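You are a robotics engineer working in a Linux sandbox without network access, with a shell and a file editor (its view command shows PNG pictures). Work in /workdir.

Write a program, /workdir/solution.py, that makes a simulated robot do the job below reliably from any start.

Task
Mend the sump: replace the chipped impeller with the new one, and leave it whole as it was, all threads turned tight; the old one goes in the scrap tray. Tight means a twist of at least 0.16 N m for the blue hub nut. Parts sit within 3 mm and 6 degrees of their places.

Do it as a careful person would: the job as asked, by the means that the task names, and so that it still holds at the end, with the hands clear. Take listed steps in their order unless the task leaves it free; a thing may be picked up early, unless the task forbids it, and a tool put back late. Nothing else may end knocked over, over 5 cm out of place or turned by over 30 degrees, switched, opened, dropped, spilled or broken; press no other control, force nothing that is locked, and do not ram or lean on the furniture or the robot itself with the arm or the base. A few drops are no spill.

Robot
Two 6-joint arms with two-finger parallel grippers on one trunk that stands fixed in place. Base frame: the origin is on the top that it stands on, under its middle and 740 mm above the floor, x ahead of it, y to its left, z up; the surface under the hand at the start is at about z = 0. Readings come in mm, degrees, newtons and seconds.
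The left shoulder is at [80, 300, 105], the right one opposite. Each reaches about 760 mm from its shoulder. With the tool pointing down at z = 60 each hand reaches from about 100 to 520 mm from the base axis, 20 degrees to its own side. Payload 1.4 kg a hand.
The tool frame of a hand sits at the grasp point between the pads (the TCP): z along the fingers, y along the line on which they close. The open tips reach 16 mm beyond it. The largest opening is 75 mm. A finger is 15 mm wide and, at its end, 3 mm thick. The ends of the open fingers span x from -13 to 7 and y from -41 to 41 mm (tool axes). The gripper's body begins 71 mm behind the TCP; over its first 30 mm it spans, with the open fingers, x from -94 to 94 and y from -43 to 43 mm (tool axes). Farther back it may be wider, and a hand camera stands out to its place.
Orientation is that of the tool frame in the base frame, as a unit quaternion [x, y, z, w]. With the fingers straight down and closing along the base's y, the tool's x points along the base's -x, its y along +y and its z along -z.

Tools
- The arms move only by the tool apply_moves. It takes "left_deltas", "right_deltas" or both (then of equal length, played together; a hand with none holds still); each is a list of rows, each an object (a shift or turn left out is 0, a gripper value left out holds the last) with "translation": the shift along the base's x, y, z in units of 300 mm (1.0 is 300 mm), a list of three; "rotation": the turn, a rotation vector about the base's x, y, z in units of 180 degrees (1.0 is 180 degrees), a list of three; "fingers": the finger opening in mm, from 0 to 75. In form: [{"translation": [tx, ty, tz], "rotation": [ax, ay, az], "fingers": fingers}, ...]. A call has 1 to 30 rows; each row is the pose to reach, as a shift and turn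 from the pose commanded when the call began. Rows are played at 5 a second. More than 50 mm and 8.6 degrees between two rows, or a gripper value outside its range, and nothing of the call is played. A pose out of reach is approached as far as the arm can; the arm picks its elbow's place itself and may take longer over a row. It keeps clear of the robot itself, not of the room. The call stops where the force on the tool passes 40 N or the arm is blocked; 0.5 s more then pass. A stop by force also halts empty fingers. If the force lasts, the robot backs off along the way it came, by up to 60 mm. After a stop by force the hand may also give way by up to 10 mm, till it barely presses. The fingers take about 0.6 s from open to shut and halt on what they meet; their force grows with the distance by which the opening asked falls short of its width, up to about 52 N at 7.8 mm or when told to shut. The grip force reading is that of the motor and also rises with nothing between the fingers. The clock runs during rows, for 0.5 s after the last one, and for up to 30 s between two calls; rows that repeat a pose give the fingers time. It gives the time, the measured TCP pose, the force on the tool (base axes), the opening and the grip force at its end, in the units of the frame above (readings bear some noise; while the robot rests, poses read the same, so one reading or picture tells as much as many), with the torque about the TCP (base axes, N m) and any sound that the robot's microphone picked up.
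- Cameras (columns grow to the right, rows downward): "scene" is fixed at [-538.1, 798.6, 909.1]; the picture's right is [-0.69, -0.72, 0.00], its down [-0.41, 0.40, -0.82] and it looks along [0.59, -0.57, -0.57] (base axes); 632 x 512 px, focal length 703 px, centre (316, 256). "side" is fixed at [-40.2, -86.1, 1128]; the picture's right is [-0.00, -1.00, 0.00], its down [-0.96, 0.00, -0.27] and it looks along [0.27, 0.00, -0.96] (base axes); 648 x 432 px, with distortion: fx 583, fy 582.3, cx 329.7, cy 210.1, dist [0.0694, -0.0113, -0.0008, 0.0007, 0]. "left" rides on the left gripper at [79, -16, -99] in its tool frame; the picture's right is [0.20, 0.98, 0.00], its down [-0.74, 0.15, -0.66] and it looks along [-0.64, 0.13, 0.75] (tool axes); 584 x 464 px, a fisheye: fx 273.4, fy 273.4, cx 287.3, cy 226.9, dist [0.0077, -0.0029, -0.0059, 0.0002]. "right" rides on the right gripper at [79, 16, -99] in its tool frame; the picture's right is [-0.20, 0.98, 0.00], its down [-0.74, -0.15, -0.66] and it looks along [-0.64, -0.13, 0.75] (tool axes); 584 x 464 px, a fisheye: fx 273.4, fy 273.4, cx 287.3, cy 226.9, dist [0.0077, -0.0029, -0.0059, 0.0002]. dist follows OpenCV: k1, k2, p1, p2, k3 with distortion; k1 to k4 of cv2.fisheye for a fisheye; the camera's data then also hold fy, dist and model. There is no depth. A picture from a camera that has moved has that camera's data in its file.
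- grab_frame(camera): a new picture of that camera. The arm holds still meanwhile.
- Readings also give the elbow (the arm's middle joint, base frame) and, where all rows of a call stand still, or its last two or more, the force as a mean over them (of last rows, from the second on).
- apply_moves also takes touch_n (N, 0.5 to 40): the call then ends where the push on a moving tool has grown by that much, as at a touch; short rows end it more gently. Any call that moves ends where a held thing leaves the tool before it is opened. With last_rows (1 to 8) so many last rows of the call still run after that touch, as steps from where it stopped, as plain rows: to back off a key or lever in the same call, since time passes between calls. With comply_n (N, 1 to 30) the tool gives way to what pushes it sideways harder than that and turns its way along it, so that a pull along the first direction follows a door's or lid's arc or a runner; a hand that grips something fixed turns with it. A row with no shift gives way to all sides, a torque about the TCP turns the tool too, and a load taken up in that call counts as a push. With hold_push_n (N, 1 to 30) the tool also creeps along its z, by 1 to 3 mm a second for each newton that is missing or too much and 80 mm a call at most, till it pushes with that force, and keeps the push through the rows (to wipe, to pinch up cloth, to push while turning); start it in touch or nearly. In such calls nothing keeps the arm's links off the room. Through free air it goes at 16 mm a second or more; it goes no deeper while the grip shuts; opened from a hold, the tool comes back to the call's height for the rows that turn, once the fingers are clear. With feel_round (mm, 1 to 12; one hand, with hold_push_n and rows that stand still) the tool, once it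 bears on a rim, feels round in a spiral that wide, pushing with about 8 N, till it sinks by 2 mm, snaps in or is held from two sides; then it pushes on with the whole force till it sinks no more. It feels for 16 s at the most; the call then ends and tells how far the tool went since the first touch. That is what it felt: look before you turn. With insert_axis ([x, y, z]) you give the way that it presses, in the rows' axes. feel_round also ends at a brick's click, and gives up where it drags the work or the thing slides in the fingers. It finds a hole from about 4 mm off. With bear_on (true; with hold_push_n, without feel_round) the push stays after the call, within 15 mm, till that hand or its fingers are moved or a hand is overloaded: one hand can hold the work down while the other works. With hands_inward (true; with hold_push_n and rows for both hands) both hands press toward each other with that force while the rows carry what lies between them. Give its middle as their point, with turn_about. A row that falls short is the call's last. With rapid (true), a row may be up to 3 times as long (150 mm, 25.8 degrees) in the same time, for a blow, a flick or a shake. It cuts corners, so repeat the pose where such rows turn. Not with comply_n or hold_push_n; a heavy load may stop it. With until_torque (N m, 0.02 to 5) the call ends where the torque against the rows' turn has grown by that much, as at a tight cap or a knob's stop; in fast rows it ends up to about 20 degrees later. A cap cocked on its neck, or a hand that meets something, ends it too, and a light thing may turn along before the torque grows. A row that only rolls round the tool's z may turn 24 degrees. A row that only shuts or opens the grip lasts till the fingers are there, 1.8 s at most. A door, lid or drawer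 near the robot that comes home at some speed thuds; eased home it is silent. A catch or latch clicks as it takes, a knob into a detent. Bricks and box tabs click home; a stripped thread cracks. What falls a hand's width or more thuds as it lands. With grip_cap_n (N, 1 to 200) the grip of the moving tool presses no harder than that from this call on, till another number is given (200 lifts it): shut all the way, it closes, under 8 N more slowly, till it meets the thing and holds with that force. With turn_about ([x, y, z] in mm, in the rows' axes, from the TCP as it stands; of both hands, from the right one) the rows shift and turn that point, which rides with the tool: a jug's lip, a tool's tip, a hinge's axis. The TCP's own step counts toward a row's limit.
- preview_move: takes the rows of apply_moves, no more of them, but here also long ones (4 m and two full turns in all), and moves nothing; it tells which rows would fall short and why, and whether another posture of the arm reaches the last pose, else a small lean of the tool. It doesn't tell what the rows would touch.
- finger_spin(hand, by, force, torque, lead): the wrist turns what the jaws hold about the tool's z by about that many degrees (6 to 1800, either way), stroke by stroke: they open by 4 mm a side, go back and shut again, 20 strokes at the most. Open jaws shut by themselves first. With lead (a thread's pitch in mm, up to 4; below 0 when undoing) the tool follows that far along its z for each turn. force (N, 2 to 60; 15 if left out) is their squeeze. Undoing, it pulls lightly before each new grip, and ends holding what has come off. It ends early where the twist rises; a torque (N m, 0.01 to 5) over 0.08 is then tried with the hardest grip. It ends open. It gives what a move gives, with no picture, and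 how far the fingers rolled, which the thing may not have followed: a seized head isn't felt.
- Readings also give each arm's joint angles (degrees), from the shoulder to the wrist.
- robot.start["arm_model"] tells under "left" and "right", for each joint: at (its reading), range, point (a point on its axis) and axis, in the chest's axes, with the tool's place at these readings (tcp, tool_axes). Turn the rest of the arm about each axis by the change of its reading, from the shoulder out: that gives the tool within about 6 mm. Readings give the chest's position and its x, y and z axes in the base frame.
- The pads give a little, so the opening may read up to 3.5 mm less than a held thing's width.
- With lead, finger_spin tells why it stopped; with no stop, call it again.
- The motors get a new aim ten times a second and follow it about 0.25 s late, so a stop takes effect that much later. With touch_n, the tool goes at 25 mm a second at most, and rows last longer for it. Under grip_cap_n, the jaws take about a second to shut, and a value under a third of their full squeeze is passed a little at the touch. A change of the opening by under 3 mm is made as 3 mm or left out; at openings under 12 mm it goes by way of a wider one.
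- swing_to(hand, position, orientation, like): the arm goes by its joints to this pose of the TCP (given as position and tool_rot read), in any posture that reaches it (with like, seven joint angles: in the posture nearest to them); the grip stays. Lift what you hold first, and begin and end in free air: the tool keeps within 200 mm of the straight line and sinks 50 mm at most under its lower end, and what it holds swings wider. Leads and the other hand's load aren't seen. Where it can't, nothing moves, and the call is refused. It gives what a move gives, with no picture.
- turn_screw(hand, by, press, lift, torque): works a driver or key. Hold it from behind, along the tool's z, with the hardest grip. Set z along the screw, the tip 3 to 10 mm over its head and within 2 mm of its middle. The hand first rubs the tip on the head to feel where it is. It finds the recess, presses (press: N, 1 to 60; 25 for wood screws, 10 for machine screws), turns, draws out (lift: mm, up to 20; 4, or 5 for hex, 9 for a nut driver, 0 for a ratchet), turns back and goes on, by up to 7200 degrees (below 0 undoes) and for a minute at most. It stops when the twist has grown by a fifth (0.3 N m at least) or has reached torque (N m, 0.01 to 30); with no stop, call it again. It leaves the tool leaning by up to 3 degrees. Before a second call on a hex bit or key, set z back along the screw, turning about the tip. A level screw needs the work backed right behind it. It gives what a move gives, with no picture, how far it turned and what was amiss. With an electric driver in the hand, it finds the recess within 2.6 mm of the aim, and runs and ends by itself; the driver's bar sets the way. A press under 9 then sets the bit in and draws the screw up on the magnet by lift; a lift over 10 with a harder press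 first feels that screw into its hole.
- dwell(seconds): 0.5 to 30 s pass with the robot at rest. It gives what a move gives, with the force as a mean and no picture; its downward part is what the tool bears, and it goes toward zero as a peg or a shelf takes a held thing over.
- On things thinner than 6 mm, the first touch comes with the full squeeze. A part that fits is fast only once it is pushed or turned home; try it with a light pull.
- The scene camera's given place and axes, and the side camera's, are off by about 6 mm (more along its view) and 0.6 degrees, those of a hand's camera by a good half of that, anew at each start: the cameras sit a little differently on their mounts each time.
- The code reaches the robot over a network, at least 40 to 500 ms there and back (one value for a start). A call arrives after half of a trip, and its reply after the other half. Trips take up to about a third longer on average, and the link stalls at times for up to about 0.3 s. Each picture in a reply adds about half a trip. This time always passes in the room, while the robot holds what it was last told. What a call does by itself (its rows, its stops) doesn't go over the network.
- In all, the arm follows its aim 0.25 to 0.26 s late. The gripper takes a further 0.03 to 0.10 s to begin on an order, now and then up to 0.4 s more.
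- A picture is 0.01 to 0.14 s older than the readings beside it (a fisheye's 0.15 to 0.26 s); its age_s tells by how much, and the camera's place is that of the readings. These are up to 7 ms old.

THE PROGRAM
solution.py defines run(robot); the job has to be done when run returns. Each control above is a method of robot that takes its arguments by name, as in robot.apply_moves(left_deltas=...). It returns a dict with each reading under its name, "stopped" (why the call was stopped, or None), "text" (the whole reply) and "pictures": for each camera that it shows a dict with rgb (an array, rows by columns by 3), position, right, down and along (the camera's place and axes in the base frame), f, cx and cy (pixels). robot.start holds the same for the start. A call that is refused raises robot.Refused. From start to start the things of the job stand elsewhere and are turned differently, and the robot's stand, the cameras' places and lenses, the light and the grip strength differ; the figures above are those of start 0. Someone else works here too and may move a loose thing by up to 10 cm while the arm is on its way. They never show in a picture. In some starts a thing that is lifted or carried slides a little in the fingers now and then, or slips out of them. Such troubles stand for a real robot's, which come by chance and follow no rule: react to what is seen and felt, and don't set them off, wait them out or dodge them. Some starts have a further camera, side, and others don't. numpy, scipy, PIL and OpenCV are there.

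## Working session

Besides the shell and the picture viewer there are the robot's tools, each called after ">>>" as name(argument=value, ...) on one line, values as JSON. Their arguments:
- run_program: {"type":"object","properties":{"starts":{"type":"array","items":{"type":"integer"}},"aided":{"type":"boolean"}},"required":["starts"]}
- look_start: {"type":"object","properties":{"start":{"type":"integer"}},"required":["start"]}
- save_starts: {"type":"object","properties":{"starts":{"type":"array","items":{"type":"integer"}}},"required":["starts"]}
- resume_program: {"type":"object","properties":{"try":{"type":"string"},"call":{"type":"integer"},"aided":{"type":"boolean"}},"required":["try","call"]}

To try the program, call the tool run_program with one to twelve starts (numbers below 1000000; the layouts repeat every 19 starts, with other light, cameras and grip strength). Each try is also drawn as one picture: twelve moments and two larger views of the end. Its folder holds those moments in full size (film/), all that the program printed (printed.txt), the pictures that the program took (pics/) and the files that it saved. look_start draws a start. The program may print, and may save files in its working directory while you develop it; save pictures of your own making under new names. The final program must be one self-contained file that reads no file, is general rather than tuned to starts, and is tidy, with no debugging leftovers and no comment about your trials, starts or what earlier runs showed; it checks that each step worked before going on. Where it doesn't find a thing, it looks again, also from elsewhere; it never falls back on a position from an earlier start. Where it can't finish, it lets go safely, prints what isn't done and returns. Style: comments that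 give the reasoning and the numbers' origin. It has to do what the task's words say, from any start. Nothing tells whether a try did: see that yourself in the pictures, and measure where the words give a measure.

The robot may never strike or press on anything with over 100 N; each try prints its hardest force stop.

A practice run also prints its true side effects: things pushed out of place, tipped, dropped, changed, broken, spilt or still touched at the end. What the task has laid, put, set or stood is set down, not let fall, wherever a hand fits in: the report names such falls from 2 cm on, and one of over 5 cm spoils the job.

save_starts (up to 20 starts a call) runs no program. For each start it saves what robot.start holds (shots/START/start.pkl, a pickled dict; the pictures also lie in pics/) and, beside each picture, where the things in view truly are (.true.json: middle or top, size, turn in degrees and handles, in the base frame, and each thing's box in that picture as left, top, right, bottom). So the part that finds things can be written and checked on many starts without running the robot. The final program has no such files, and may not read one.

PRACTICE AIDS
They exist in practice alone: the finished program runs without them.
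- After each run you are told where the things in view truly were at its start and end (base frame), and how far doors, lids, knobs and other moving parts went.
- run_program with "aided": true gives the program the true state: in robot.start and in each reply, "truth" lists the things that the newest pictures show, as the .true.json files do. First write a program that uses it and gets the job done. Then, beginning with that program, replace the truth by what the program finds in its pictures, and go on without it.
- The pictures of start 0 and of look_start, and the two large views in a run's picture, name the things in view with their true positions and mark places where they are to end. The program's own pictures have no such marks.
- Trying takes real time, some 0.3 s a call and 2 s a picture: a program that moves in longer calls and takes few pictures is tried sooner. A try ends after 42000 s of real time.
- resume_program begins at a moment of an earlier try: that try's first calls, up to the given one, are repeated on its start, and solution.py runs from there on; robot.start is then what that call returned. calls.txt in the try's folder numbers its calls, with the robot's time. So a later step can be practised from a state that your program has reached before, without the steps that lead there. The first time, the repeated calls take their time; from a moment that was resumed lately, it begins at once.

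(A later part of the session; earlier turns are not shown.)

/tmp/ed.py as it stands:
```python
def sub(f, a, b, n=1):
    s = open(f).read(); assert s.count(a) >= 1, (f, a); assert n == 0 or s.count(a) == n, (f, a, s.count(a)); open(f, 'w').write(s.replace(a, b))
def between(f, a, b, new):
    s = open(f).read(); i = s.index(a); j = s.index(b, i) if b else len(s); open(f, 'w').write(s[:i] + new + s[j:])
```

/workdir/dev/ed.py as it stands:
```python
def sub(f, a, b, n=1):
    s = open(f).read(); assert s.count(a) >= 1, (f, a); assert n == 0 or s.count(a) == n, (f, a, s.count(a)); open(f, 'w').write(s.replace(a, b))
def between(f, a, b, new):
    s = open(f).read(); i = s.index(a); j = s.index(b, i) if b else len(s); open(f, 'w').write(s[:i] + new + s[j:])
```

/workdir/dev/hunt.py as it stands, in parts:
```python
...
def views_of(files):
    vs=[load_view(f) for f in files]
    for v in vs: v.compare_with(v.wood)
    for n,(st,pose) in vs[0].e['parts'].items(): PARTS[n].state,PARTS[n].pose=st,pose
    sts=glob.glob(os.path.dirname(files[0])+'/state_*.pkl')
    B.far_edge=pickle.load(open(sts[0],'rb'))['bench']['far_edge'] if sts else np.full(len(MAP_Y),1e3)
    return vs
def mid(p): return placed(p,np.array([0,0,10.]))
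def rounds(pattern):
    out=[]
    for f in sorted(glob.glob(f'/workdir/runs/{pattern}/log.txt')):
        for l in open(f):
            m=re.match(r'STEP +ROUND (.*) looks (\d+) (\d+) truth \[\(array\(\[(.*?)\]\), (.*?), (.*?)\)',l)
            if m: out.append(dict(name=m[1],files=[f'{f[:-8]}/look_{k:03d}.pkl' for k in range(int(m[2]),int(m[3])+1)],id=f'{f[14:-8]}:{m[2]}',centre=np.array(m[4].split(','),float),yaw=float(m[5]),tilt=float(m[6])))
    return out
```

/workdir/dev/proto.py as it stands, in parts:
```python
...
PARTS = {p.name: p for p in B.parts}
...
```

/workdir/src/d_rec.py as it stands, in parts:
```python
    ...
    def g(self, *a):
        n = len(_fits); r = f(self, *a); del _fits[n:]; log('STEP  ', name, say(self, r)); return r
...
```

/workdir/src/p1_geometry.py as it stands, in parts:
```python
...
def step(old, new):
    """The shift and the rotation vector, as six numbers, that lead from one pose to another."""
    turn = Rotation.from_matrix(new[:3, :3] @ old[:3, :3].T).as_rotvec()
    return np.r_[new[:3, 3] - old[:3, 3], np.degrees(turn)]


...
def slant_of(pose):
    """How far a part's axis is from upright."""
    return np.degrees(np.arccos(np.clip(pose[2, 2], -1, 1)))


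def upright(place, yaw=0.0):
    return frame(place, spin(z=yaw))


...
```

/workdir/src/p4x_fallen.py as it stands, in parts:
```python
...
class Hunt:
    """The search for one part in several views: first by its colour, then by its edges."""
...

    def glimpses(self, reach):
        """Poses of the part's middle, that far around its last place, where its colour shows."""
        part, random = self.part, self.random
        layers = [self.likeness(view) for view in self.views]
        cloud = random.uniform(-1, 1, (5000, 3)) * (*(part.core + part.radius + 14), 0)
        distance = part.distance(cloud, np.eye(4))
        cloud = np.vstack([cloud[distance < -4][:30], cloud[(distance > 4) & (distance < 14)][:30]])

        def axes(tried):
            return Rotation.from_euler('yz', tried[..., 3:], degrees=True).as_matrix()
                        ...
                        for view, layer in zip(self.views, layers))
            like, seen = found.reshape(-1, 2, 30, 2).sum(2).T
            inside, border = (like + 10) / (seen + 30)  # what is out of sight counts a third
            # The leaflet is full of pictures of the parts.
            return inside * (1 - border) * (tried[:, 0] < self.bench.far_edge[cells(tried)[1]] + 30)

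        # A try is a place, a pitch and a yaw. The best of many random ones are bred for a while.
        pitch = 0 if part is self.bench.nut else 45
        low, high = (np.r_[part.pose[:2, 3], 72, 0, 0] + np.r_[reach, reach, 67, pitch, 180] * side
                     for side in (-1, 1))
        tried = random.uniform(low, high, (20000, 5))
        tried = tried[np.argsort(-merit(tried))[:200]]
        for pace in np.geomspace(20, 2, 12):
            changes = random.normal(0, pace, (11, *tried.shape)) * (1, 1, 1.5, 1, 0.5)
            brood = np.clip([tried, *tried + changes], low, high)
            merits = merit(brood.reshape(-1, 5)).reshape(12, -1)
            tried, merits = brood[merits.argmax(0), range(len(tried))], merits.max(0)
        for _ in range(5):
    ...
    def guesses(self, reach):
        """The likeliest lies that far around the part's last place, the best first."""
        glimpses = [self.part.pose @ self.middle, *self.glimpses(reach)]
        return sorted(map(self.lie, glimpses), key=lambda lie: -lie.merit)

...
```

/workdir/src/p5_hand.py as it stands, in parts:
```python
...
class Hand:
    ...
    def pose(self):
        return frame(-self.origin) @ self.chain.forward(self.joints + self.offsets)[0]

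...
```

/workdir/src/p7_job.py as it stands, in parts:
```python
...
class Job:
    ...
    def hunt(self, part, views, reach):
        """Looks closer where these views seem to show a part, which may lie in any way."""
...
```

```bash
cd /workdir; cat dev/hunt.py dev/glimpse.py; cat src/d_tub.py src/d_rec.py; cat src/p4_bench.py
```

```text
exec(open('/workdir/dev/drops.py').read())
class FR: start={}
B=Bench(FR); PARTS={p.name:p for p in B.parts}
def views_of(files):
    vs=[load_view(f) for f in files]
    for v in vs: v.compare_with(v.wood)
    for n,(st,pose) in vs[0].e['parts'].items(): PARTS[n].state,PARTS[n].pose=st,pose
    sts=glob.glob(os.path.dirname(files[0])+'/state_*.pkl')
    B.far_edge=pickle.load(open(sts[0],'rb'))['bench']['far_edge'] if sts else np.full(len(MAP_Y),1e3)
    return vs
def mid(p): return placed(p,np.array([0,0,10.]))
def rounds(pattern):
    out=[]
    for f in sorted(glob.glob(f'/workdir/runs/{pattern}/log.txt')):
        for l in open(f):
            m=re.match(r'STEP +ROUND (.*) looks (\d+) (\d+) truth \[\(array\(\[(.*?)\]\), (.*?), (.*?)\)',l)
            if m: out.append(dict(name=m[1],files=[f'{f[:-8]}/look_{k:03d}.pkl' for k in range(int(m[2]),int(m[3])+1)],id=f'{f[14:-8]}:{m[2]}',centre=np.array(m[4].split(','),float),yaw=float(m[5]),tilt=float(m[6])))
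    return out
# rank of the true place among the colour glimpses, over all saved search rounds
exec(open('/workdir/dev/hunt.py').read())
rs=[r for pat in ('039_*','042_*','043_*','048_*') for r in rounds(pat) if sys.argv[1] in r['name']]
seen=set(); out=[]
for r in rs:
    k=(r['id'].split(':')[0],tuple(r['centre']))
    if k in seen: continue
    seen.add(k); vs=views_of(r['files']); p=PARTS[r['name']]
    if np.linalg.norm((p.pose[:3,3]-r['centre'])[:2])>190: continue
    h=Hunt(B,p,vs); g=list(h.glimpses(200)); d=[np.linalg.norm(x[:3,3]-r['centre']) for x in g]
    hit=[i for i,x in enumerate(d) if x<(40 if p.wide else 20)]
    out.append((hit[0] if hit else -1,len(g)))
    if not hit: print('miss',r['id'],r['name'],r['centre'],r['tilt'],np.round(d))
print(len(out),'ranks',np.bincount([o[0]+1 for o in out]),'mean count',np.mean([o[1] for o in out]))

# ---- dev (after d_rec.py): each impeller is let fall once somewhere over the tub, from a tipped hand
def _tub_drop(self, goal, fingers=None):
    b, part = self.bench, self.held
    if not _plan:
        _plan['rng'] = np.random.default_rng(int(abs(np.sum(b.robot.start['left_position'])) * 1000) + SEED)
        _plan['left'] = {b.old.name: 1, b.new.name: 1}
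        b.S = np.array([t for t in b.robot.start['truth'] if 'screen' in t['name']][0]['centre']) * (1, 1, 0)
    if part and _plan['left'].get(part.name) and self.in_hand[2, 2] < -0.8:
        rng = _plan['rng']; _plan['left'][part.name] -= 1
        for _ in range(300):
            place = heading(rng.uniform(130, 410)) * rng.uniform(42, 55) + (0, 0, rng.uniform(90, 110))
            over = self.carrying(upright(place, yaw_of(self.held_pose) + rng.uniform(-60, 60)))
            tip = over @ frame(axes=spin(*(heading(rng.uniform(0, 360)) * rng.uniform(25, 55))))
            pts = hand_points(self.width + GAP)
            poses = [stepped(over, step(over, tip) * s) for s in (0, 0.5, 1)]
            if all(self.joints_for(p) is not None and b.room(placed(p, pts), [part]).min() > 5 for p in poses) and self.allows(self.route(self.pose, over, part, self.in_hand), *poses):
                _travel(self, over); self.follow(poses); pose = self.held_pose
                self.held = None; self.set_fingers(self.width + GAP)
                part.pose, part.state = upright(pose[:3, 3], yaw_of(pose)), 'lost'
                self.follow(poses[::-1])
                log('STEP DROP', part.name, 'from', pose[:3, 3].round(), 'sl', round(slant_of(pose)))
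                raise Mishap(f'dev dropped the {part.name}')
    return _travel(self, goal, fingers)
Hand.travel = _tub_drop

# ---- dev: the whole job, but the fingers open once or twice in mid-carry (aided, for the truth in the log) ----
def _truth(bench, part):
    return [(np.round(t['centre'] - bench.S), t['yaw'], t['tilt']) for t in bench.reply.get('truth') or [] if 'centre' in t and t['name'].endswith(part.name)]
_travel = Hand.travel; _plan = {}
def _dropping(self, goal, fingers=None):
    b, part = self.bench, self.held
    if not _plan:
        rng = _plan['rng'] = np.random.default_rng(int(abs(np.sum(b.robot.start['left_position'])) * 1000) + SEED)
        _plan['left'] = {p.name: int(rng.random() < CHANCE[p.name]) for p in b.parts[:5]}
        _plan['skip'] = {p.name: int(rng.integers(0, 2)) * (p is not b.old and p is not b.new) for p in b.parts[:5]}
        b.S = np.array([t for t in b.robot.start['truth'] if 'screen' in t['name']][0]['centre']) * (1, 1, 0)
    if part and _plan['left'][part.name]:
        route = self.route(self.pose, goal, part, self.in_hand)
        if route and len(route) > 4:
            _plan['skip'][part.name] -= 1
            if _plan['skip'][part.name] < 0:
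                _plan['left'][part.name] -= 1; rng = _plan['rng']
                n = int(rng.integers(1, len(route))); self.lag = np.zeros(6)
                pose = route[n - 1] @ self.in_hand; self.follow(route[:n]); last = self.aim_at(route[n])
                if rng.random() < TUMBLE and (tipped := self.joints_for(raised(route[n], 20) @ frame(axes=spin(x=rng.choice([-1, 1]) * rng.uniform(35, 50))))) is not None and part is not b.screen:
                    self.follow([self.leaning(raised(route[n], 20))]); self.play([tipped]); last = tipped
                self.held = None; self.play([last], fingers=self.width + 8)
                part.pose, part.state = upright(pose[:3, 3], yaw_of(pose)), 'lost'; self.set_fingers(self.width + GAP)
                log('STEP DROP', part.name, 'from', pose[:3, 3].round())
                raise Mishap(f'dev dropped the {part.name}')
    return _travel(self, goal, fingers)
Hand.travel = _dropping
_round = Job.look_round
def _logged_round(self, place):
    first = _n[0] + 1; views = _round(self, place)
    lost = [p for p in self.bench.parts if p.state == 'lost']
    log('STEP   ROUND', lost[0].name, 'looks', first, _n[0], 'truth', _truth(self.bench, lost[0])); return views
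Job.look_round = _logged_round
def _said(cls, name, say):
    f = getattr(cls, name)
    def g(self, *a):
        n = len(_fits); r = f(self, *a); del _fits[n:]; log('STEP  ', name, say(self, r)); return r
    setattr(cls, name, g)
def _pose(p): return f'{placed(p, np.array([0, 0, 10.])).round()} sl {slant_of(p):.0f}'
_said(Hunt, 'guesses', lambda h, r: [f'{l.merit:.0f} {l.share:.2f} {_pose(l.pose)}' for l in r[:3]])
_said(Hunt, 'confirm', lambda h, r: (r, _pose(h.part.pose)))
_said(Hunt, 'update', lambda h, r: (r, _pose(h.part.pose), _truth(h.bench, h.part)))
_said(Planner, 'pinch', lambda p, w: w and f'{w.hand.name} w {w.width} phi {180 - slant_of(w.grip):.0f} skew {np.degrees(np.arcsin(w.grip[1, 2])):.0f}')
_said(Planner, 'drop_off', lambda p, g: _pose(g))
_traced('retrieve'); _traced('clear_round')
SEED, TUMBLE = 0, 0.6
CHANCE = {'hub nut': 0.8, 'spray arm': 0.8, 'filter screen': 0.4, 'chipped impeller': 0.5, 'new impeller': 0.7}
# ---------------------------------------------------------------------------------------------
# The bench: where things are, and where there is room
# ---------------------------------------------------------------------------------------------

CELL = 3
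MAP_X, MAP_Y = np.arange(-420, 391, CELL), np.arange(-600, 601, CELL)
MAP = lattice(MAP_X, MAP_Y, [0.0]).reshape(len(MAP_X), len(MAP_Y), 3)
CLUTTER_TOP = 45  # the other jobs' things that lie about are lower than this
LEAFLET_TOP = 265


def cells(points):
    """The map's rows and columns under these points."""
    return tuple(np.clip(np.int32(np.round((points[..., k] - axis[0]) / CELL)), 0, len(axis) - 1)
                 for k, axis in enumerate((MAP_X, MAP_Y)))


def steepness(view, points):
    """The sine of the angle under which the camera looks down on points."""
    rays = view.eye[:3, 3] - points
    return rays[..., 2] / np.linalg.norm(rays, axis=-1)


def spread_out(view, mask, height):
    """The pixels that show the map's cells at some height, and which cells are in good sight."""
    points = MAP + (0, 0, height)
    pixels = view.pixels(placed(inverse(view.eye), points))
    return pixels, (steepness(view, points) > 0.4) & (sample(mask, pixels) == 0)


def wood_in(views):
    """The table's colour: the median of all that lies about the sump, which is mostly bare."""
    about = (np.abs(MAP - (-60, 0, 0)) < (170, 280, 1)).all(-1) & (np.abs(MAP).max(-1) > 120)
    spreads = [(view.image, *spread_out(view, view.mask, 0)) for view in views]
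    return np.median(np.vstack([sample(image, pixels)[seen & about]
                                for image, pixels, seen in spreads]), 0) + 4


def colour_map(view, mask, height):
    """For each colour the map's cells that show it; under 'any' all that are in sight."""
    pixels, seen = spread_out(view, mask, height)
    warmth, tint, light = np.moveaxis(sample(view.shades, pixels), -1, 0)
    # White has a warmth of -0.22, the greys -0.4, the nut's blue -2 and brown +0.45.
    grey = seen & (warmth < -0.11) & (warmth > -1.1) & (np.abs(tint) < 0.15)
    beige = seen & (warmth > -0.11) & (warmth < 0.2) & (np.abs(tint) < 0.1)
    return {'any': seen,
            'wood': beige & (light > -0.8),
            'white': grey & (light > -0.9),
            'slate': grey & (light < -0.3),
            'blue': seen & (warmth < -1.3),
            'brown': seen & (warmth > 0.25) & (tint > -0.2) & (light < -0.3),
            'red': seen & (warmth > 0.3) & (tint < -0.35)}


def likely_poses(part, maps, allowed):
    """The three poses in which the part's footprint has most of its colour, and wood around."""
    coloured, wooden, seen = (np.float32(np.sum([colours[key] for colours in maps], 0))
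                              for key in (part.colour, 'wood', 'any'))
    layers = coloured / np.maximum(seen, 1), np.minimum(wooden, 1), np.minimum(seen, 1)
    reach = int((part.reach + 24) / CELL)
    span = np.arange(-reach, reach + 1) * CELL
    patch = lattice(span, span, [0]).reshape(len(span), len(span), 3)
    yaws = [0] if part.round else np.arange(0, 180, 5)

    def share(layer, zone):
        return cv2.filter2D(layer, -1, np.float32(zone / zone.sum()), borderType=0)

    merits = []
    for yaw in yaws:
        distance = part.distance(patch, upright((0, 0, 0), yaw))
        inside, border = distance < -2, (distance > 6) & (distance < 20)
        # What is out of sight counts half.
        merits.append(share(layers[0] + (1 - layers[2]) / 2, inside)
                      * share(layers[1] + (1 - layers[2]) / 2, border) * allowed)
    merit, turned = np.max(merits, 0), np.argmax(merits, 0)
    for _ in range(3):
        peak = np.unravel_index(merit.argmax(), merit.shape)
        if merit[peak] > 0.3:
            yield upright(MAP[peak], yaws[turned[peak]])
        merit[np.linalg.norm(MAP - MAP[peak], axis=-1) < 30] = 0


class Bench:
    """The robot's newest readings, and all that is known of the things before it."""

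    def __init__(self, robot):
        self.robot, self.reply = robot, robot.start
        # At these grip heights the fingertips, 5.5 mm further down, stay 4 mm or more over the
        # spray arm under the nut, the screen's disc and an impeller's vanes.
        self.nut = Part('hub nut', nut_shape, 'blue', upright((0, 0, 115)), 33, 12, 17)
        self.arm = Part('spray arm', spray_arm_shape, 'slate', upright((0, 0, 94), -90),
                        41.3, 11, 18, core=(132, 0))
        self.screen = Part('filter screen', screen_shape, 'white', upright((0, 0, 72)), 37, 14, 82)
        on_shaft = upright((*SHAFT, 47))
        self.old = Part('chipped impeller', impeller_shape(BROWN), 'brown', on_shaft, 14.8, 17, 24)
        self.new = Part('new impeller', impeller_shape(WHITE), 'white', on_shaft, 14.8, 17, 24)
        self.tray = Part('scrap tray', tray_shape, 'red', np.eye(4), 0, 0, 8, core=(52, 42))
        self.new.state = self.tray.state = 'lost'
        self.stack = [self.nut, self.arm, self.screen]
        self.parts = self.stack + [self.old, self.new, self.tray]
        self.bare = np.ones(MAP.shape[:2], bool)  # the cells with nothing unknown on them
        self.clutter = np.full(MAP.shape[:2], 1e3)  # the distance to the nearest other cell
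        self.far_edge = np.full(len(MAP_Y), 1e3)

    def call(self, control, **arguments):
        self.reply = getattr(self.robot, control)(**arguments)
        return self.reply

    def heard(self, sound):
        return any(row.startswith('heard') and sound in row
                   for row in self.reply['text'].splitlines())

    def shape(self, eye):
        """The sump as it stands now. Parts that have play only hide things."""
        hiding = [placed(part.pose, solid) for part in self.stack for solid in part.solids
                  if part.aboard and part.pose[2, 3] > RIM_TOP]
        return [(NO_EDGES, hiding)] + sump_layers(eye, closed=self.screen.aboard)

    def hidden(self, view, but=None):
        """The view's mask with the sump and the known parts drawn in, but for one of them."""
        solids = [solid for _, solids in sump_layers(view.eye[:3, 3], True) for solid in solids]
        solids += [placed(part.pose, solid) for part in self.parts for solid in part.solids
                   if part is not but and part.at_rest]
        return view.covered(view.mask, solids, inverse(view.eye))

    def hidden_over(self, view, part, pose):
        """The view's mask with all that stands over a part at this pose."""
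        height, camera = pose[2, 3], inverse(view.eye)
        solids = [] if height > POST_TOP - 10 else post_solids(height + 20)
        solids += [TUB] if height < 30 else []
        for other in self.stack:
            if other is not part and other.aboard and other.pose[2, 3] > max(height, RIM_TOP):
                solids += [placed(other.pose, solid) for solid in other.solids]
        mask = view.covered(view.mask, solids, camera)
        if on_sump(pose) and height < RIM_TOP - 8 and not part.wide:  # it shows only within the rim
            mask |= 1 - view.covered(0 * mask, [rings((78, RIM_TOP - 2))], camera)
        return mask

    def inspect(self, part, view):
        """Fits a part that lies on or in the sump, near its last pose; None if it is not there."""
        pivot = part.pose[:3, 3]
        mask = self.hidden_over(view, part, part.pose)
        slant = 2 if part.wide else 0.3
        spread = [1, 1, 3, slant, slant, 0.01 if part.round else 3]
        matches = []
        for turn in [0] if part.round else range(-90, 90, 6):  # the spray arm spins freely
            match = Match(view, view.eye, part.shape, turned(part.pose, turn), mask)
            match.seek(lattice([0], [0], np.arange(-4, 13), [0], [0],
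                               [0] if part.round else np.arange(-3, 3.1, 0.5)), pivot, 2)
            matches.append(match.fit(spread, pivot))
        best = max(matches, key=lambda match: match.count)
        # The screen's holes can mislead that search, so the seat itself is always tried, too.
        for pose in best.pose, part.pose:
            match = Match(view, view.eye, part.shape, upright(part.seat[:3, 3], yaw_of(pose)), mask)
            best = max(best, match.fit(spread, pivot), key=lambda match: match.count)
        return best.pose if best.share > 0.5 and best.count >= 15 else None

    def find(self, part, views, within=1e3):
        """Looks for a part on the table, that far around its last place; True if it is found."""
        masks = [self.hidden(view, part) for view in views]
        maps = [colour_map(view, mask, 8) for view, mask in zip(views, masks)]
        allowed = np.linalg.norm((MAP - part.pose[:3, 3])[..., :2], axis=-1) < within
        ways = np.arange(-15, 16, 3)
        turns = (0, 90) if part is self.tray else (0,)  # the tray is almost square
        spread = [5, 5, 2.5, 0.4, 0.4, 0.01 if part.round else 5]
        matches = []
        guesses = likely_poses(part, maps, allowed & (MAP[..., 0] < self.far_edge))
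        for guess in itertools.chain([part.pose] * (part.state == 'loose'), guesses):
            for view, mask, colours in zip(views, masks, maps):
                for turn in turns if colours['any'][cells(guess[:3, 3])] or len(views) == 1 else []:
                    match = Match(view, view.eye, part.shape, turned(guess, turn), mask)
                    match.seek(lattice(ways, ways), guess[:3, 3], 3)
                    matches.append(match.fit(spread, match.pose[:3, 3], (7, 5, 3, 2, 2)))
            if any(match.good for match in matches):
                best = max(matches, key=lambda match: match.count * match.share)
                # Looks tell a round part's turn not at all and the others' only by half turns.
                turn = wrapped(2 * (yaw_of(best.pose) - yaw_of(part.pose))) / 2
                yaw = yaw_of(part.pose) + (0 if part.round else turn)
                part.pose, part.state = upright(best.pose[:3, 3], yaw), 'loose'
                self.mark(part.distance(MAP, part.pose) < 12, True)  # it is no longer unknown
                return True
        return False

    def neighbours(self, part, within):
        """The loose parts on the table that lie this near to a part."""
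        return [other for other in self.parts
                if other is not part and other.state == 'loose' and not other.aboard
                and other.distance(placed(part.pose, part.underside), other.pose).min() < within]

    def in_tray(self, view):
        """Whether a view shows the tray's floor red, with a third or more of a brown disc on it."""
        colours = colour_map(view, view.mask, 12)
        floor = self.tray.distance(MAP, self.tray.pose) < -7
        brown, red, seen = (colours[key][floor].sum() for key in ('brown', 'red', 'any'))
        return brown > np.pi * (self.old.radius / CELL) ** 2 / 3 and brown + red > 0.6 * seen

    def chart(self, views, untouched):
        """Maps the bare table: what looks like wood and hangs together.

        Seen aslant, a white wall in the shade passes for wood, so only the steeper views count.
        """
        maps = [colour_map(view, self.hidden(view), 0) for view in views]
        steep = np.array([steepness(view, MAP) * colours['any']
                          for view, colours in zip(views, maps)])
        wooden = np.array([colours['wood'] for colours in maps])
        bare = np.uint8((wooden & (steep > steep.max(0) - 0.1)).any(0))
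        bare = cv2.morphologyEx(cv2.medianBlur(bare, 3), cv2.MORPH_OPEN, np.ones((5, 5)))
        patches = cv2.connectedComponents(bare)[1]
        bare = patches == np.bincount(patches[patches > 0]).argmax()
        if untouched:
            # Beyond the sump, what covers more table than the tray could is a standing leaflet.
            depth = 165 // CELL
            covered = minimum_filter1d(~bare, depth, axis=0, origin=-(depth // 2), mode='nearest')
            edge = np.where(covered & (MAP[..., 0] > 110), MAP[..., 0], MAP_X[-1]).min(0)
            self.far_edge = minimum_filter1d(edge, 21)  # 30 mm longer at each end, to be safe
        self.bare = bare & (np.abs(MAP[..., 1]) < 550)  # what lies on it must be wholly on the map
        self.mark(np.abs(MAP).max(-1) < 112, True)  # the sump is reckoned with by its shape

    def chart_round(self, part, pose, views):
        """Takes a part that was found, and the wood that steep views show round it, for bare."""
        wooden = np.any([colour_map(view, self.hidden(view), 0)['wood']
                         & (steepness(view, MAP) > 0.75) for view in views], 0)
        wooden = cv2.morphologyEx(np.uint8(wooden), cv2.MORPH_OPEN, np.ones((5, 5))) > 0
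        self.mark(part.distance(MAP, pose) < np.where(wooden, 80, 12), True)

    def mark(self, zone, bare):
        self.bare[zone] = bare
        self.clutter = CELL * cv2.distanceTransform(np.uint8(self.bare), cv2.DIST_L2, 5)

    def is_free(self, part, pose, view):
        """Whether a new view shows the part's place bare. What lies there is put on the map."""
        colours = colour_map(view, self.hidden(view), 0)
        taken = cv2.erode(np.uint8(colours['any'] & ~colours['wood']), np.ones((3, 3))) > 0
        distance = part.distance(MAP, pose)
        if (taken & (distance < 0)).sum() < 4:
            return True
        self.mark(taken & (distance < 50), False)
        return False

    def room(self, points, without=()):
        """How far each point is from the things on the bench (but for the table itself)."""
        x, y, z = np.moveaxis(points, -1, 0)
        out = np.hypot(x, y)
        rows, columns = cells(points)
        # Each thing is given by the distance from its footprint and by its height.
        things = [(self.clutter[rows, columns], CLUTTER_TOP),
                  (np.maximum(np.abs(x), np.abs(y)) - 100, 7),  # the plate with its bolts
                  (out - RIM_RADIUS, TUB_FLOOR + 1), (np.abs(out - 85) - 4, RIM_TOP),  # the tub
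                  (np.hypot(x, y + SHAFT[1]) - 21, 68),  # the debris cup
                  (out - POST_RADIUS, POST_TOP), (out - STUD_RADIUS, STUD_TOP)]
        for part in self.parts:
            if part.at_rest and part not in without:
                corners = placed(part.pose, part.corners)
                level = upright(corners.mean(0), bearing_of(part.pose[:3, 0]))
                aside, top = part.distance(points, level), corners[:, 2].max()
                if part is self.tray:  # its floor and its walls
                    things += [(aside, 4), (np.abs(aside + 5) - 5, top)]
                elif part is self.screen and part.state != 'fallen':  # its disc and its hub
                    things += [(aside, top - 19), (aside + 63, top)]
                else:
                    things.append((aside, top + 2))
        # A leaflet leans back by 20 degrees; it gets 10 mm more, as its place is roughly known.
        things.append(((self.far_edge[columns] - 10 - x) * 0.94 + z * 0.34, LEAFLET_TOP + 10))
        return np.min([np.maximum(aside, z - top) for aside, top in things], 0)
```

```bash
cd /workdir; cat > /tmp/t1.py <<'EOF'
exec(open('/workdir/dev/hunt.py').read())
import time
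rs=[r for pat in ('042_*','043_*','048_*','049_*') for r in rounds(pat) if 'impeller' in r['name'] or 'nut' in r['name']]
seen=set()
for r in rs:
    k=(r['id'].split(':')[0],tuple(r['centre']))
    if k in seen or np.hypot(*r['centre'][:2])>85 or r['centre'][2]>75: continue
    seen.add(k); vs=views_of(r['files']); p=PARTS[r['name']]
    h=Hunt(B,p,vs); t=time.time(); g=list(h.glimpses(200)); d=[np.linalg.norm(x[:3,3]-r['centre']) for x in g]; t=time.time()-t
    keep=p.pose; p.pose=upright((0,0,60)); g2=list(h.glimpses(60)); p.pose=keep
    d2=[np.linalg.norm(x[:3,3]-r['centre']) for x in g2]
    print(r['id'],r['name'],r['centre'],r['tilt'],'all',np.round(d),'tub',np.round(d2),round(t,1),flush=True)
EOF
python3 /tmp/t1.py; cat dev/drops.py | head -30
```

```text
042_start2:46 new impeller [ 45. -30.  56.] 180.0 all [ 12. 156. 193. 107. 136.] tub [12.] 0.8
043_start0:28 chipped impeller [ 49. -11.  56.] 0.0 all [10.] tub [10.] 0.7
043_start0:52 new impeller [-37. -32.  56.] 0.0 all [235. 199. 158.  64.   7.] tub [64.  8.] 0.7
043_start2:46 new impeller [ 31. -21.  56.] 0.0 all [170. 206.   8.  56. 219.] tub [11. 49.] 0.7
043_start7:65 new impeller [38. 28. 58.] 138.0 all [ 12. 217. 266. 239. 186.] tub [12. 64. 80.] 0.7
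048_start1:28 chipped impeller [-37. -21.  56.] 0.0 all [16.] tub [12.] 0.6
048_start1:50 new impeller [-40. -31.  56.] 0.0 all [ 65.  50.  13. 197.  69.] tub [69. 51. 10. 86. 72.] 0.7
048_start12:28 chipped impeller [ 42. -23.  56.] 0.0 all [12.] tub [11.] 0.6
048_start12:50 new impeller [ 30. -42.  57.] 3.0 all [ 13. 227. 194. 161.  76.] tub [12. 71. 75.] 0.7
048_start13:28 chipped impeller [-40. -25.  58.] 138.0 all [8.] tub [10.] 0.7
048_start3:28 chipped impeller [42. -1. 58.] 138.0 all [6.] tub [5.] 0.7
048_start5:28 chipped impeller [-42. -13.  56.] 0.0 all [16.] tub [6.] 0.6
048_start5:58 new impeller [44.  0. 56.] 0.0 all [102.  12. 150.  70. 128.] tub [12. 71. 78.] 0.7
048_start6:28 chipped impeller [ 20. -45.  64.] 22.0 all [8.] tub [9.] 0.6
048_start6:50 new impeller [41. 31. 60.] 10.0 all [226. 258.  10.  58. 196.] tub [11. 62.] 0.7
048_start606:28 chipped impeller [49. -7. 56.] 0.0 all [6.] tub [7.] 0.7
048_start606:50 new impeller [29. 19. 58.] 138.0 all [  9. 221. 145.  49. 208.] tub [ 7. 42. 66. 56.] 0.6
048_start9:28 chipped impeller [ 19. -27.  63.] 18.0 all [6.] tub [11. 52.] 0.7
048_start9:50 new impeller [-35.  11.  56.] 0.0 all [266. 217. 236.   9. 184.] tub [ 4. 57.] 0.7
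049_start13:28 chipped impeller [-22. -34.  63.] 19.0 all [8.] tub [7.] 0.6
049_start13:50 new impeller [-48. -24.  56.] 0.0 all [185. 231. 234. 207.  63.] tub [ 70. 111.  18.] 0.7
049_start14:28 chipped impeller [-50. -19.  56.] 0.0 all [6.] tub [12.] 0.6
049_start14:50 new impeller [-52.   9.  56.] 0.0 all [243. 210. 207.  65.   8.] tub [65.  8.] 0.7
049_start15:28 chipped impeller [-20. -34.  63.] 20.0 all [13.] tub [14.] 0.6
049_start15:50 new impeller [-48.   3.  56.] 0.0 all [ 66. 239.   5. 214. 279.] tub [16. 63. 93.] 0.7
049_start16:28 chipped impeller [-40. -15.  56.] 0.0 all [4.] tub [11.] 0.6
049_start16:50 new impeller [-41. -23.  56.] 0.0 all [273. 241.  61. 197. 198.] tub [61.  9.] 0.7
049_start18:28 chipped impeller [-51.  15.  56.] 0.0 all [8.] tub [13.] 0.7
049_start18:50 new impeller [39. 12. 56.] 0.0 all [167.   3. 186. 163. 126.] tub [15. 67. 64.] 0.7
049_start3:28 chipped impeller [45.  1. 58.] 138.0 all [10.] tub [8.] 0.7
049_start3:59 new impeller [-48.  -7.  56.] 0.0 all [274. 202. 253. 217. 230.] tub [63.  7.] 0.7
exec(open('/workdir/src/off.py').read())
import re
def drops(pattern):
    out=[]
    for f in sorted(glob.glob(f'/workdir/runs/{pattern}/log.txt')):
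        for l in open(f):
            m=re.match(r'STEP DROP (.*) from \[(.*?)\] looks (\d+) (\d+)',l)
            if m:
                fs=[f'{f[:-8]}/look_{k:03d}.pkl' for k in range(int(m[3]),int(m[4])+1)]
                es=[pickle.load(open(x,'rb')) for x in fs]
                tr=[t for e in es for t in e['truth'] or [] if 'centre' in t and t['name'].endswith(m[1])]
                st=pickle.load(open(f[:-8]+'/start.pkl','rb')); S=np.array([t for t in st['truth'] if 'screen' in t['name']][0]['centre'])*(1,1,0)
                out.append(dict(name=m[1],start=np.array(m[2].split(),float),files=fs,id=f'{f[14:-8]}:{m[3]}',centre=tr[-1]['centre']-S if tr else None,yaw=tr and tr[-1]['yaw'],tilt=tr and tr[-1]['tilt']))
    return out
def crop(v,c,half=45,size=240,img=None):
    p=v.pixels(placed(inverse(v.eye),np.array(c,float))); r=half*273/np.linalg.norm(v.eye[:3,3]-c); s=size/2/r
    M=np.array([[s,0,size/2-s*p[0]],[0,s,size/2-s*p[1]]])
    return cv2.warpAffine(np.uint8(np.clip(v.image,0,255))[...,::-1] if img is None else img,M,(size,size),flags=cv2.INTER_CUBIC),M
```

```bash
cd /workdir/src; cat > /tmp/e.py <<'EOF'
exec(open('/workdir/dev/ed.py').read())
f='/workdir/src/p4x_fallen.py'
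sub(f,'''    def glimpses(self, reach):
        """Poses of the part's middle, that far around its last place, where its colour shows."""''',
'''    def glimpses(self, place, reach):
        """Poses of the part's middle, that far around a place, where its colour shows."""''')
sub(f,'''        low, high = (np.r_[part.pose[:2, 3], 72, 0, 0] + np.r_[reach, reach, 67, pitch, 180] * side
                     for side in (-1, 1))''','''        low, high = (np.r_[place[:2], 72, 0, 0] + np.r_[reach, reach, 67, pitch, 180] * side
                     for side in (-1, 1))''')
sub(f,'''        glimpses = [self.part.pose @ self.middle, *self.glimpses(reach)]
''','''        part = self.part
        glimpses = [part.pose @ self.middle, *self.glimpses(part.pose[:3, 3], reach)]
        if not part.wide and not self.bench.screen.aboard:
            # In the open tub's shade its colour shows less than elsewhere, so that is searched apart.
            glimpses += [pose for pose in self.glimpses((0, 0), 60) if all(
                np.linalg.norm(step(pose, other)[:3]) > 15 for other in glimpses)]
''')
EOF
python3 /tmp/e.py; awk 'length>100{print FILENAME": "FNR}' p*.py; sed -i 's/h.glimpses(200)/h.glimpses(p.pose[:3,3],200)/' ../dev/glimpse.py; cat off.py
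```

```text
p4x_fallen.py: 145
# offline helpers
import os; os.environ['OMP_NUM_THREADS']='1'; os.environ['OPENBLAS_NUM_THREADS']='1'
import glob,pickle,sys,time
for _f in sorted(glob.glob('/workdir/src/p[0-9]*.py')): exec(compile(open(_f).read(),_f,'exec'))
np.set_printoptions(suppress=True,linewidth=200,precision=2)
def draw(m,img=None,sc=1,window=2):
    v=m.view
    if img is None: img=cv2.resize(np.uint8(np.clip(v.image,0,255))[...,::-1],None,fx=sc,fy=sc,interpolation=cv2.INTER_CUBIC)
    P,uv,n,t=m.outline()
    if not len(P): return img
    o,c=v.edge_offsets(uv,n,t,window)
    for p,a,b in zip(uv,o,c):
        cv2.circle(img,tuple(np.int32(((p+.5)*sc-.5)*16)),16,(0,255,0) if b>.035 and abs(a)<1 else (0,0,255),-1,cv2.LINE_AA,4)
    return img
def mont(ims,cols,f='/tmp/m.png'):
    ims=list(ims)
    while len(ims)%cols: ims.append(ims[0]*0)
    cv2.imwrite(f,np.vstack([np.hstack(ims[i:i+cols]) for i in range(0,len(ims),cols)]))
def find_mount(view,name,w):
    eye=camera_mount(name); e=finger_edges(w)
    m=Match(view,eye,lambda _:[(e,[])],np.eye(4),view.blind)
    m.seek(lattice(*[np.arange(-8,8.1)]*3),eye[:3,3],2.5).fit([3,3,3,.25,.25,.25],eye[:3,3],(4,3,2,2))
    return inverse(m.pose)@eye,m
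def old_snap(f,closed=True,st=0):
    h='left' if 'left' in f else 'right'
    d=pickle.load(open(f'/workdir/shots/{st}/start.pkl','rb')); M,_=find_mount(View(d['pictures'][h]),h,74.9)
    e=pickle.load(open(f'/workdir/runs/{f}.pkl','rb')); v=View(e['pic']); mk=v.covered(v.blind,hand_solids(e['w']),inverse(M))
    dq=np.array({'left':[-.41,.75,-.39,1.28,.13,-1.94],'right':[-0.41,1.16,-0.94,2.25,1.27,-2.09]}[h])
    T=frame((-283,-60,0))@Chain(d,h).forward(e['q']+dq)[0]
    m=Match(v,T@M,lambda eye:sump_layers(eye,closed),np.eye(4),mk).fit([4,4,4,.5,.5,.5],T[:3,3],(8,5,3,2,2))
    T=inverse(m.pose)@T
    return v,T,M,mk,m,e
def top(v,eye,c,z,half,res):
    G=lattice(np.arange(-half[0],half[0],res),np.arange(-half[1],half[1],res),[z]).reshape(len(np.arange(-half[0],half[0],res)),-1,3)
    return sample(v.image,v.pixels(placed(inverse(eye)@c,G)))
def load_view(f):
    e=pickle.load(open(f,'rb')); pic=dict(e['pic']); pic['rgb']=cv2.imdecode(pic['rgb'],1)
    v=View(pic); v.e=e; v.eye=e['eye']; v.wood=e['wood']; v.hand=e['hand']; v.sighted=e['sighted']
    v.mask=v.covered(v.blind,hand_solids(e['w']),inverse(e['mount']))
    return v
class FakeRobot:
    def __init__(s,st): s.start=pickle.load(open(f'/workdir/shots/{st}/start.pkl','rb'))
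def mapimg(a): return np.ascontiguousarray(a[::-1,::-1])
```

```bash
cd /workdir/src; sed -i "s/# In the open tub's shade its colour shows less than elsewhere, so that is searched apart./# Its colour shows less in the open tub's shade, so the tub gets a search of its own./" p4x_fallen.py; awk 'length>100{print FILENAME": "FNR}' p*.py; cat > /tmp/t1.py <<'EOF'
exec(open('/workdir/dev/hunt.py').read())
rs=[r for pat in ('043_*','048_*','049_*') for r in rounds(pat) if r['name']=='new impeller']
seen=set(); n=0
for r in rs:
    k=(r['id'].split(':')[0],tuple(r['centre']))
    if k in seen: continue
    seen.add(k); n+=1
    if n%2!=int(sys.argv[1]): continue
    vs=views_of(r['files']); p=PARTS[r['name']]
    h=Hunt(B,p,vs); t=time.time(); g=h.guesses(200); t=time.time()-t
    print(r['id'],r['centre'],r['tilt'],len(g),[f"{l.merit:.0f}/{l.share:.2f}/d{np.linalg.norm(mid(l.pose)-r['centre']):.0f}/s{slant_of(l.pose):.0f}" for l in g[:3]],round(t),flush=True)
EOF
(timeout 560 python3 /tmp/t1.py 0 > /tmp/o0 &  timeout 560 python3 /tmp/t1.py 1 > /tmp/o1; wait); cat /tmp/o0 /tmp/o1
```

```text
043_start0:61 [165.  76.  11.] 0.0 8 ['102/0.82/d1/s4', '102/0.82/d1/s3', '33/0.62/d181/s158'] 23
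043_start11:33 [ 57. 137.  11.] 0.0 9 ['115/0.87/d2/s4', '32/0.46/d188/s27', '29/0.87/d262/s76'] 30
043_start2:55 [164.  75.  11.] 0.0 11 ['109/0.85/d1/s4', '100/0.81/d1/s4', '32/0.50/d213/s91'] 32
048_start1:50 [-40. -31.  56.] 0.0 7 ['116/0.90/d2/s2', '38/0.51/d83/s48', '21/0.34/d81/s58'] 25
048_start12:50 [ 30. -42.  57.] 3.0 7 ['120/0.92/d0/s3', '44/0.48/d240/s55', '34/0.40/d11/s118'] 27
048_start5:58 [44.  0. 56.] 0.0 7 ['124/0.94/d0/s2', '121/0.93/d0/s1', '48/0.49/d114/s73'] 27
048_start6:50 [41. 31. 60.] 10.0 6 ['107/0.86/d1/s11', '33/0.41/d40/s125', '32/0.44/d228/s42'] 24
048_start606:50 [29. 19. 58.] 138.0 9 ['167/0.88/d1/s138', '165/0.91/d1/s138', '33/0.39/d236/s69'] 35
048_start9:50 [-35.  11.  56.] 0.0 7 ['130/0.93/d1/s4', '50/0.51/d248/s47', '48/0.50/d248/s48'] 27
049_start13:50 [-48. -24.  56.] 0.0 8 ['93/0.81/d1/s4', '52/0.55/d216/s54', '49/0.50/d238/s42'] 31
049_start14:59 [168.  59.  11.] 0.0 11 ['121/0.89/d2/s2', '117/0.88/d2/s1', '32/0.66/d184/s23'] 33
049_start15:59 [ 16. 149.  11.] 0.0 7 ['119/0.89/d3/s3', '119/0.89/d3/s3', '56/0.50/d200/s121'] 24
049_start16:78 [-164.  -75.   11.] 0.0 9 ['107/0.84/d1/s3', '107/0.84/d1/s3', '27/0.64/d233/s37'] 26
049_start18:59 [-164.    0.   11.] 0.0 10 ['110/0.85/d1/s2', '107/0.84/d1/s1', '31/0.49/d217/s28'] 32
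043_start0:52 [-37. -32.  56.] 0.0 6 ['113/0.88/d1/s3', '46/0.49/d207/s57', '37/0.44/d250/s103'] 24
043_start10:50 [  4. 103.  16.] 12.0 9 ['127/0.96/d2/s18', '35/0.52/d214/s56', '26/0.36/d204/s117'] 33
043_start2:46 [ 31. -21.  56.] 0.0 6 ['92/0.92/d1/s3', '49/0.49/d175/s78', '48/0.50/d219/s57'] 24
043_start7:65 [38. 28. 58.] 138.0 8 ['164/0.94/d1/s138', '39/0.45/d275/s55', '34/0.39/d220/s65'] 30
048_start1:59 [ 61. 164.  11.] 0.0 9 ['114/0.87/d3/s3', '112/0.86/d2/s3', '21/0.43/d198/s64'] 30
048_start12:59 [165.  74.  11.] 0.0 10 ['102/0.82/d1/s4', '100/0.81/d1/s2', '37/0.64/d181/s147'] 32
048_start5:67 [166.  75.  11.] 0.0 9 ['105/0.83/d2/s5', '103/0.83/d2/s5', '33/0.45/d109/s95'] 27
048_start6:59 [-161.   54.   11.] 0.0 8 ['109/0.85/d2/s2', '105/0.83/d2/s2', '23/0.40/d142/s124'] 25
048_start606:59 [169.  17.  11.] 0.0 11 ['50/0.70/d2/s5', '50/0.70/d2/s6', '30/0.48/d174/s71'] 24
048_start9:59 [   4. -164.   11.] 0.0 11 ['105/0.83/d1/s1', '103/0.83/d1/s1', '62/0.56/d174/s49'] 38
049_start14:50 [-52.   9.  56.] 0.0 6 ['95/0.82/d1/s2', '45/0.48/d259/s56', '34/0.46/d205/s139'] 23
049_start15:50 [-48.   3.  56.] 0.0 7 ['124/0.91/d1/s5', '49/0.51/d288/s51', '33/0.42/d258/s52'] 27
049_start16:50 [-41. -23.  56.] 0.0 7 ['132/0.93/d1/s4', '29/0.39/d50/s121', '27/0.65/d176/s56'] 24
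049_start18:50 [39. 12. 56.] 0.0 8 ['116/0.95/d1/s1', '67/0.59/d193/s88', '64/0.57/d173/s60'] 31
049_start3:59 [-48.  -7.  56.] 0.0 8 ['119/0.89/d1/s3', '51/0.51/d257/s46', '29/0.41/d302/s55'] 28
```

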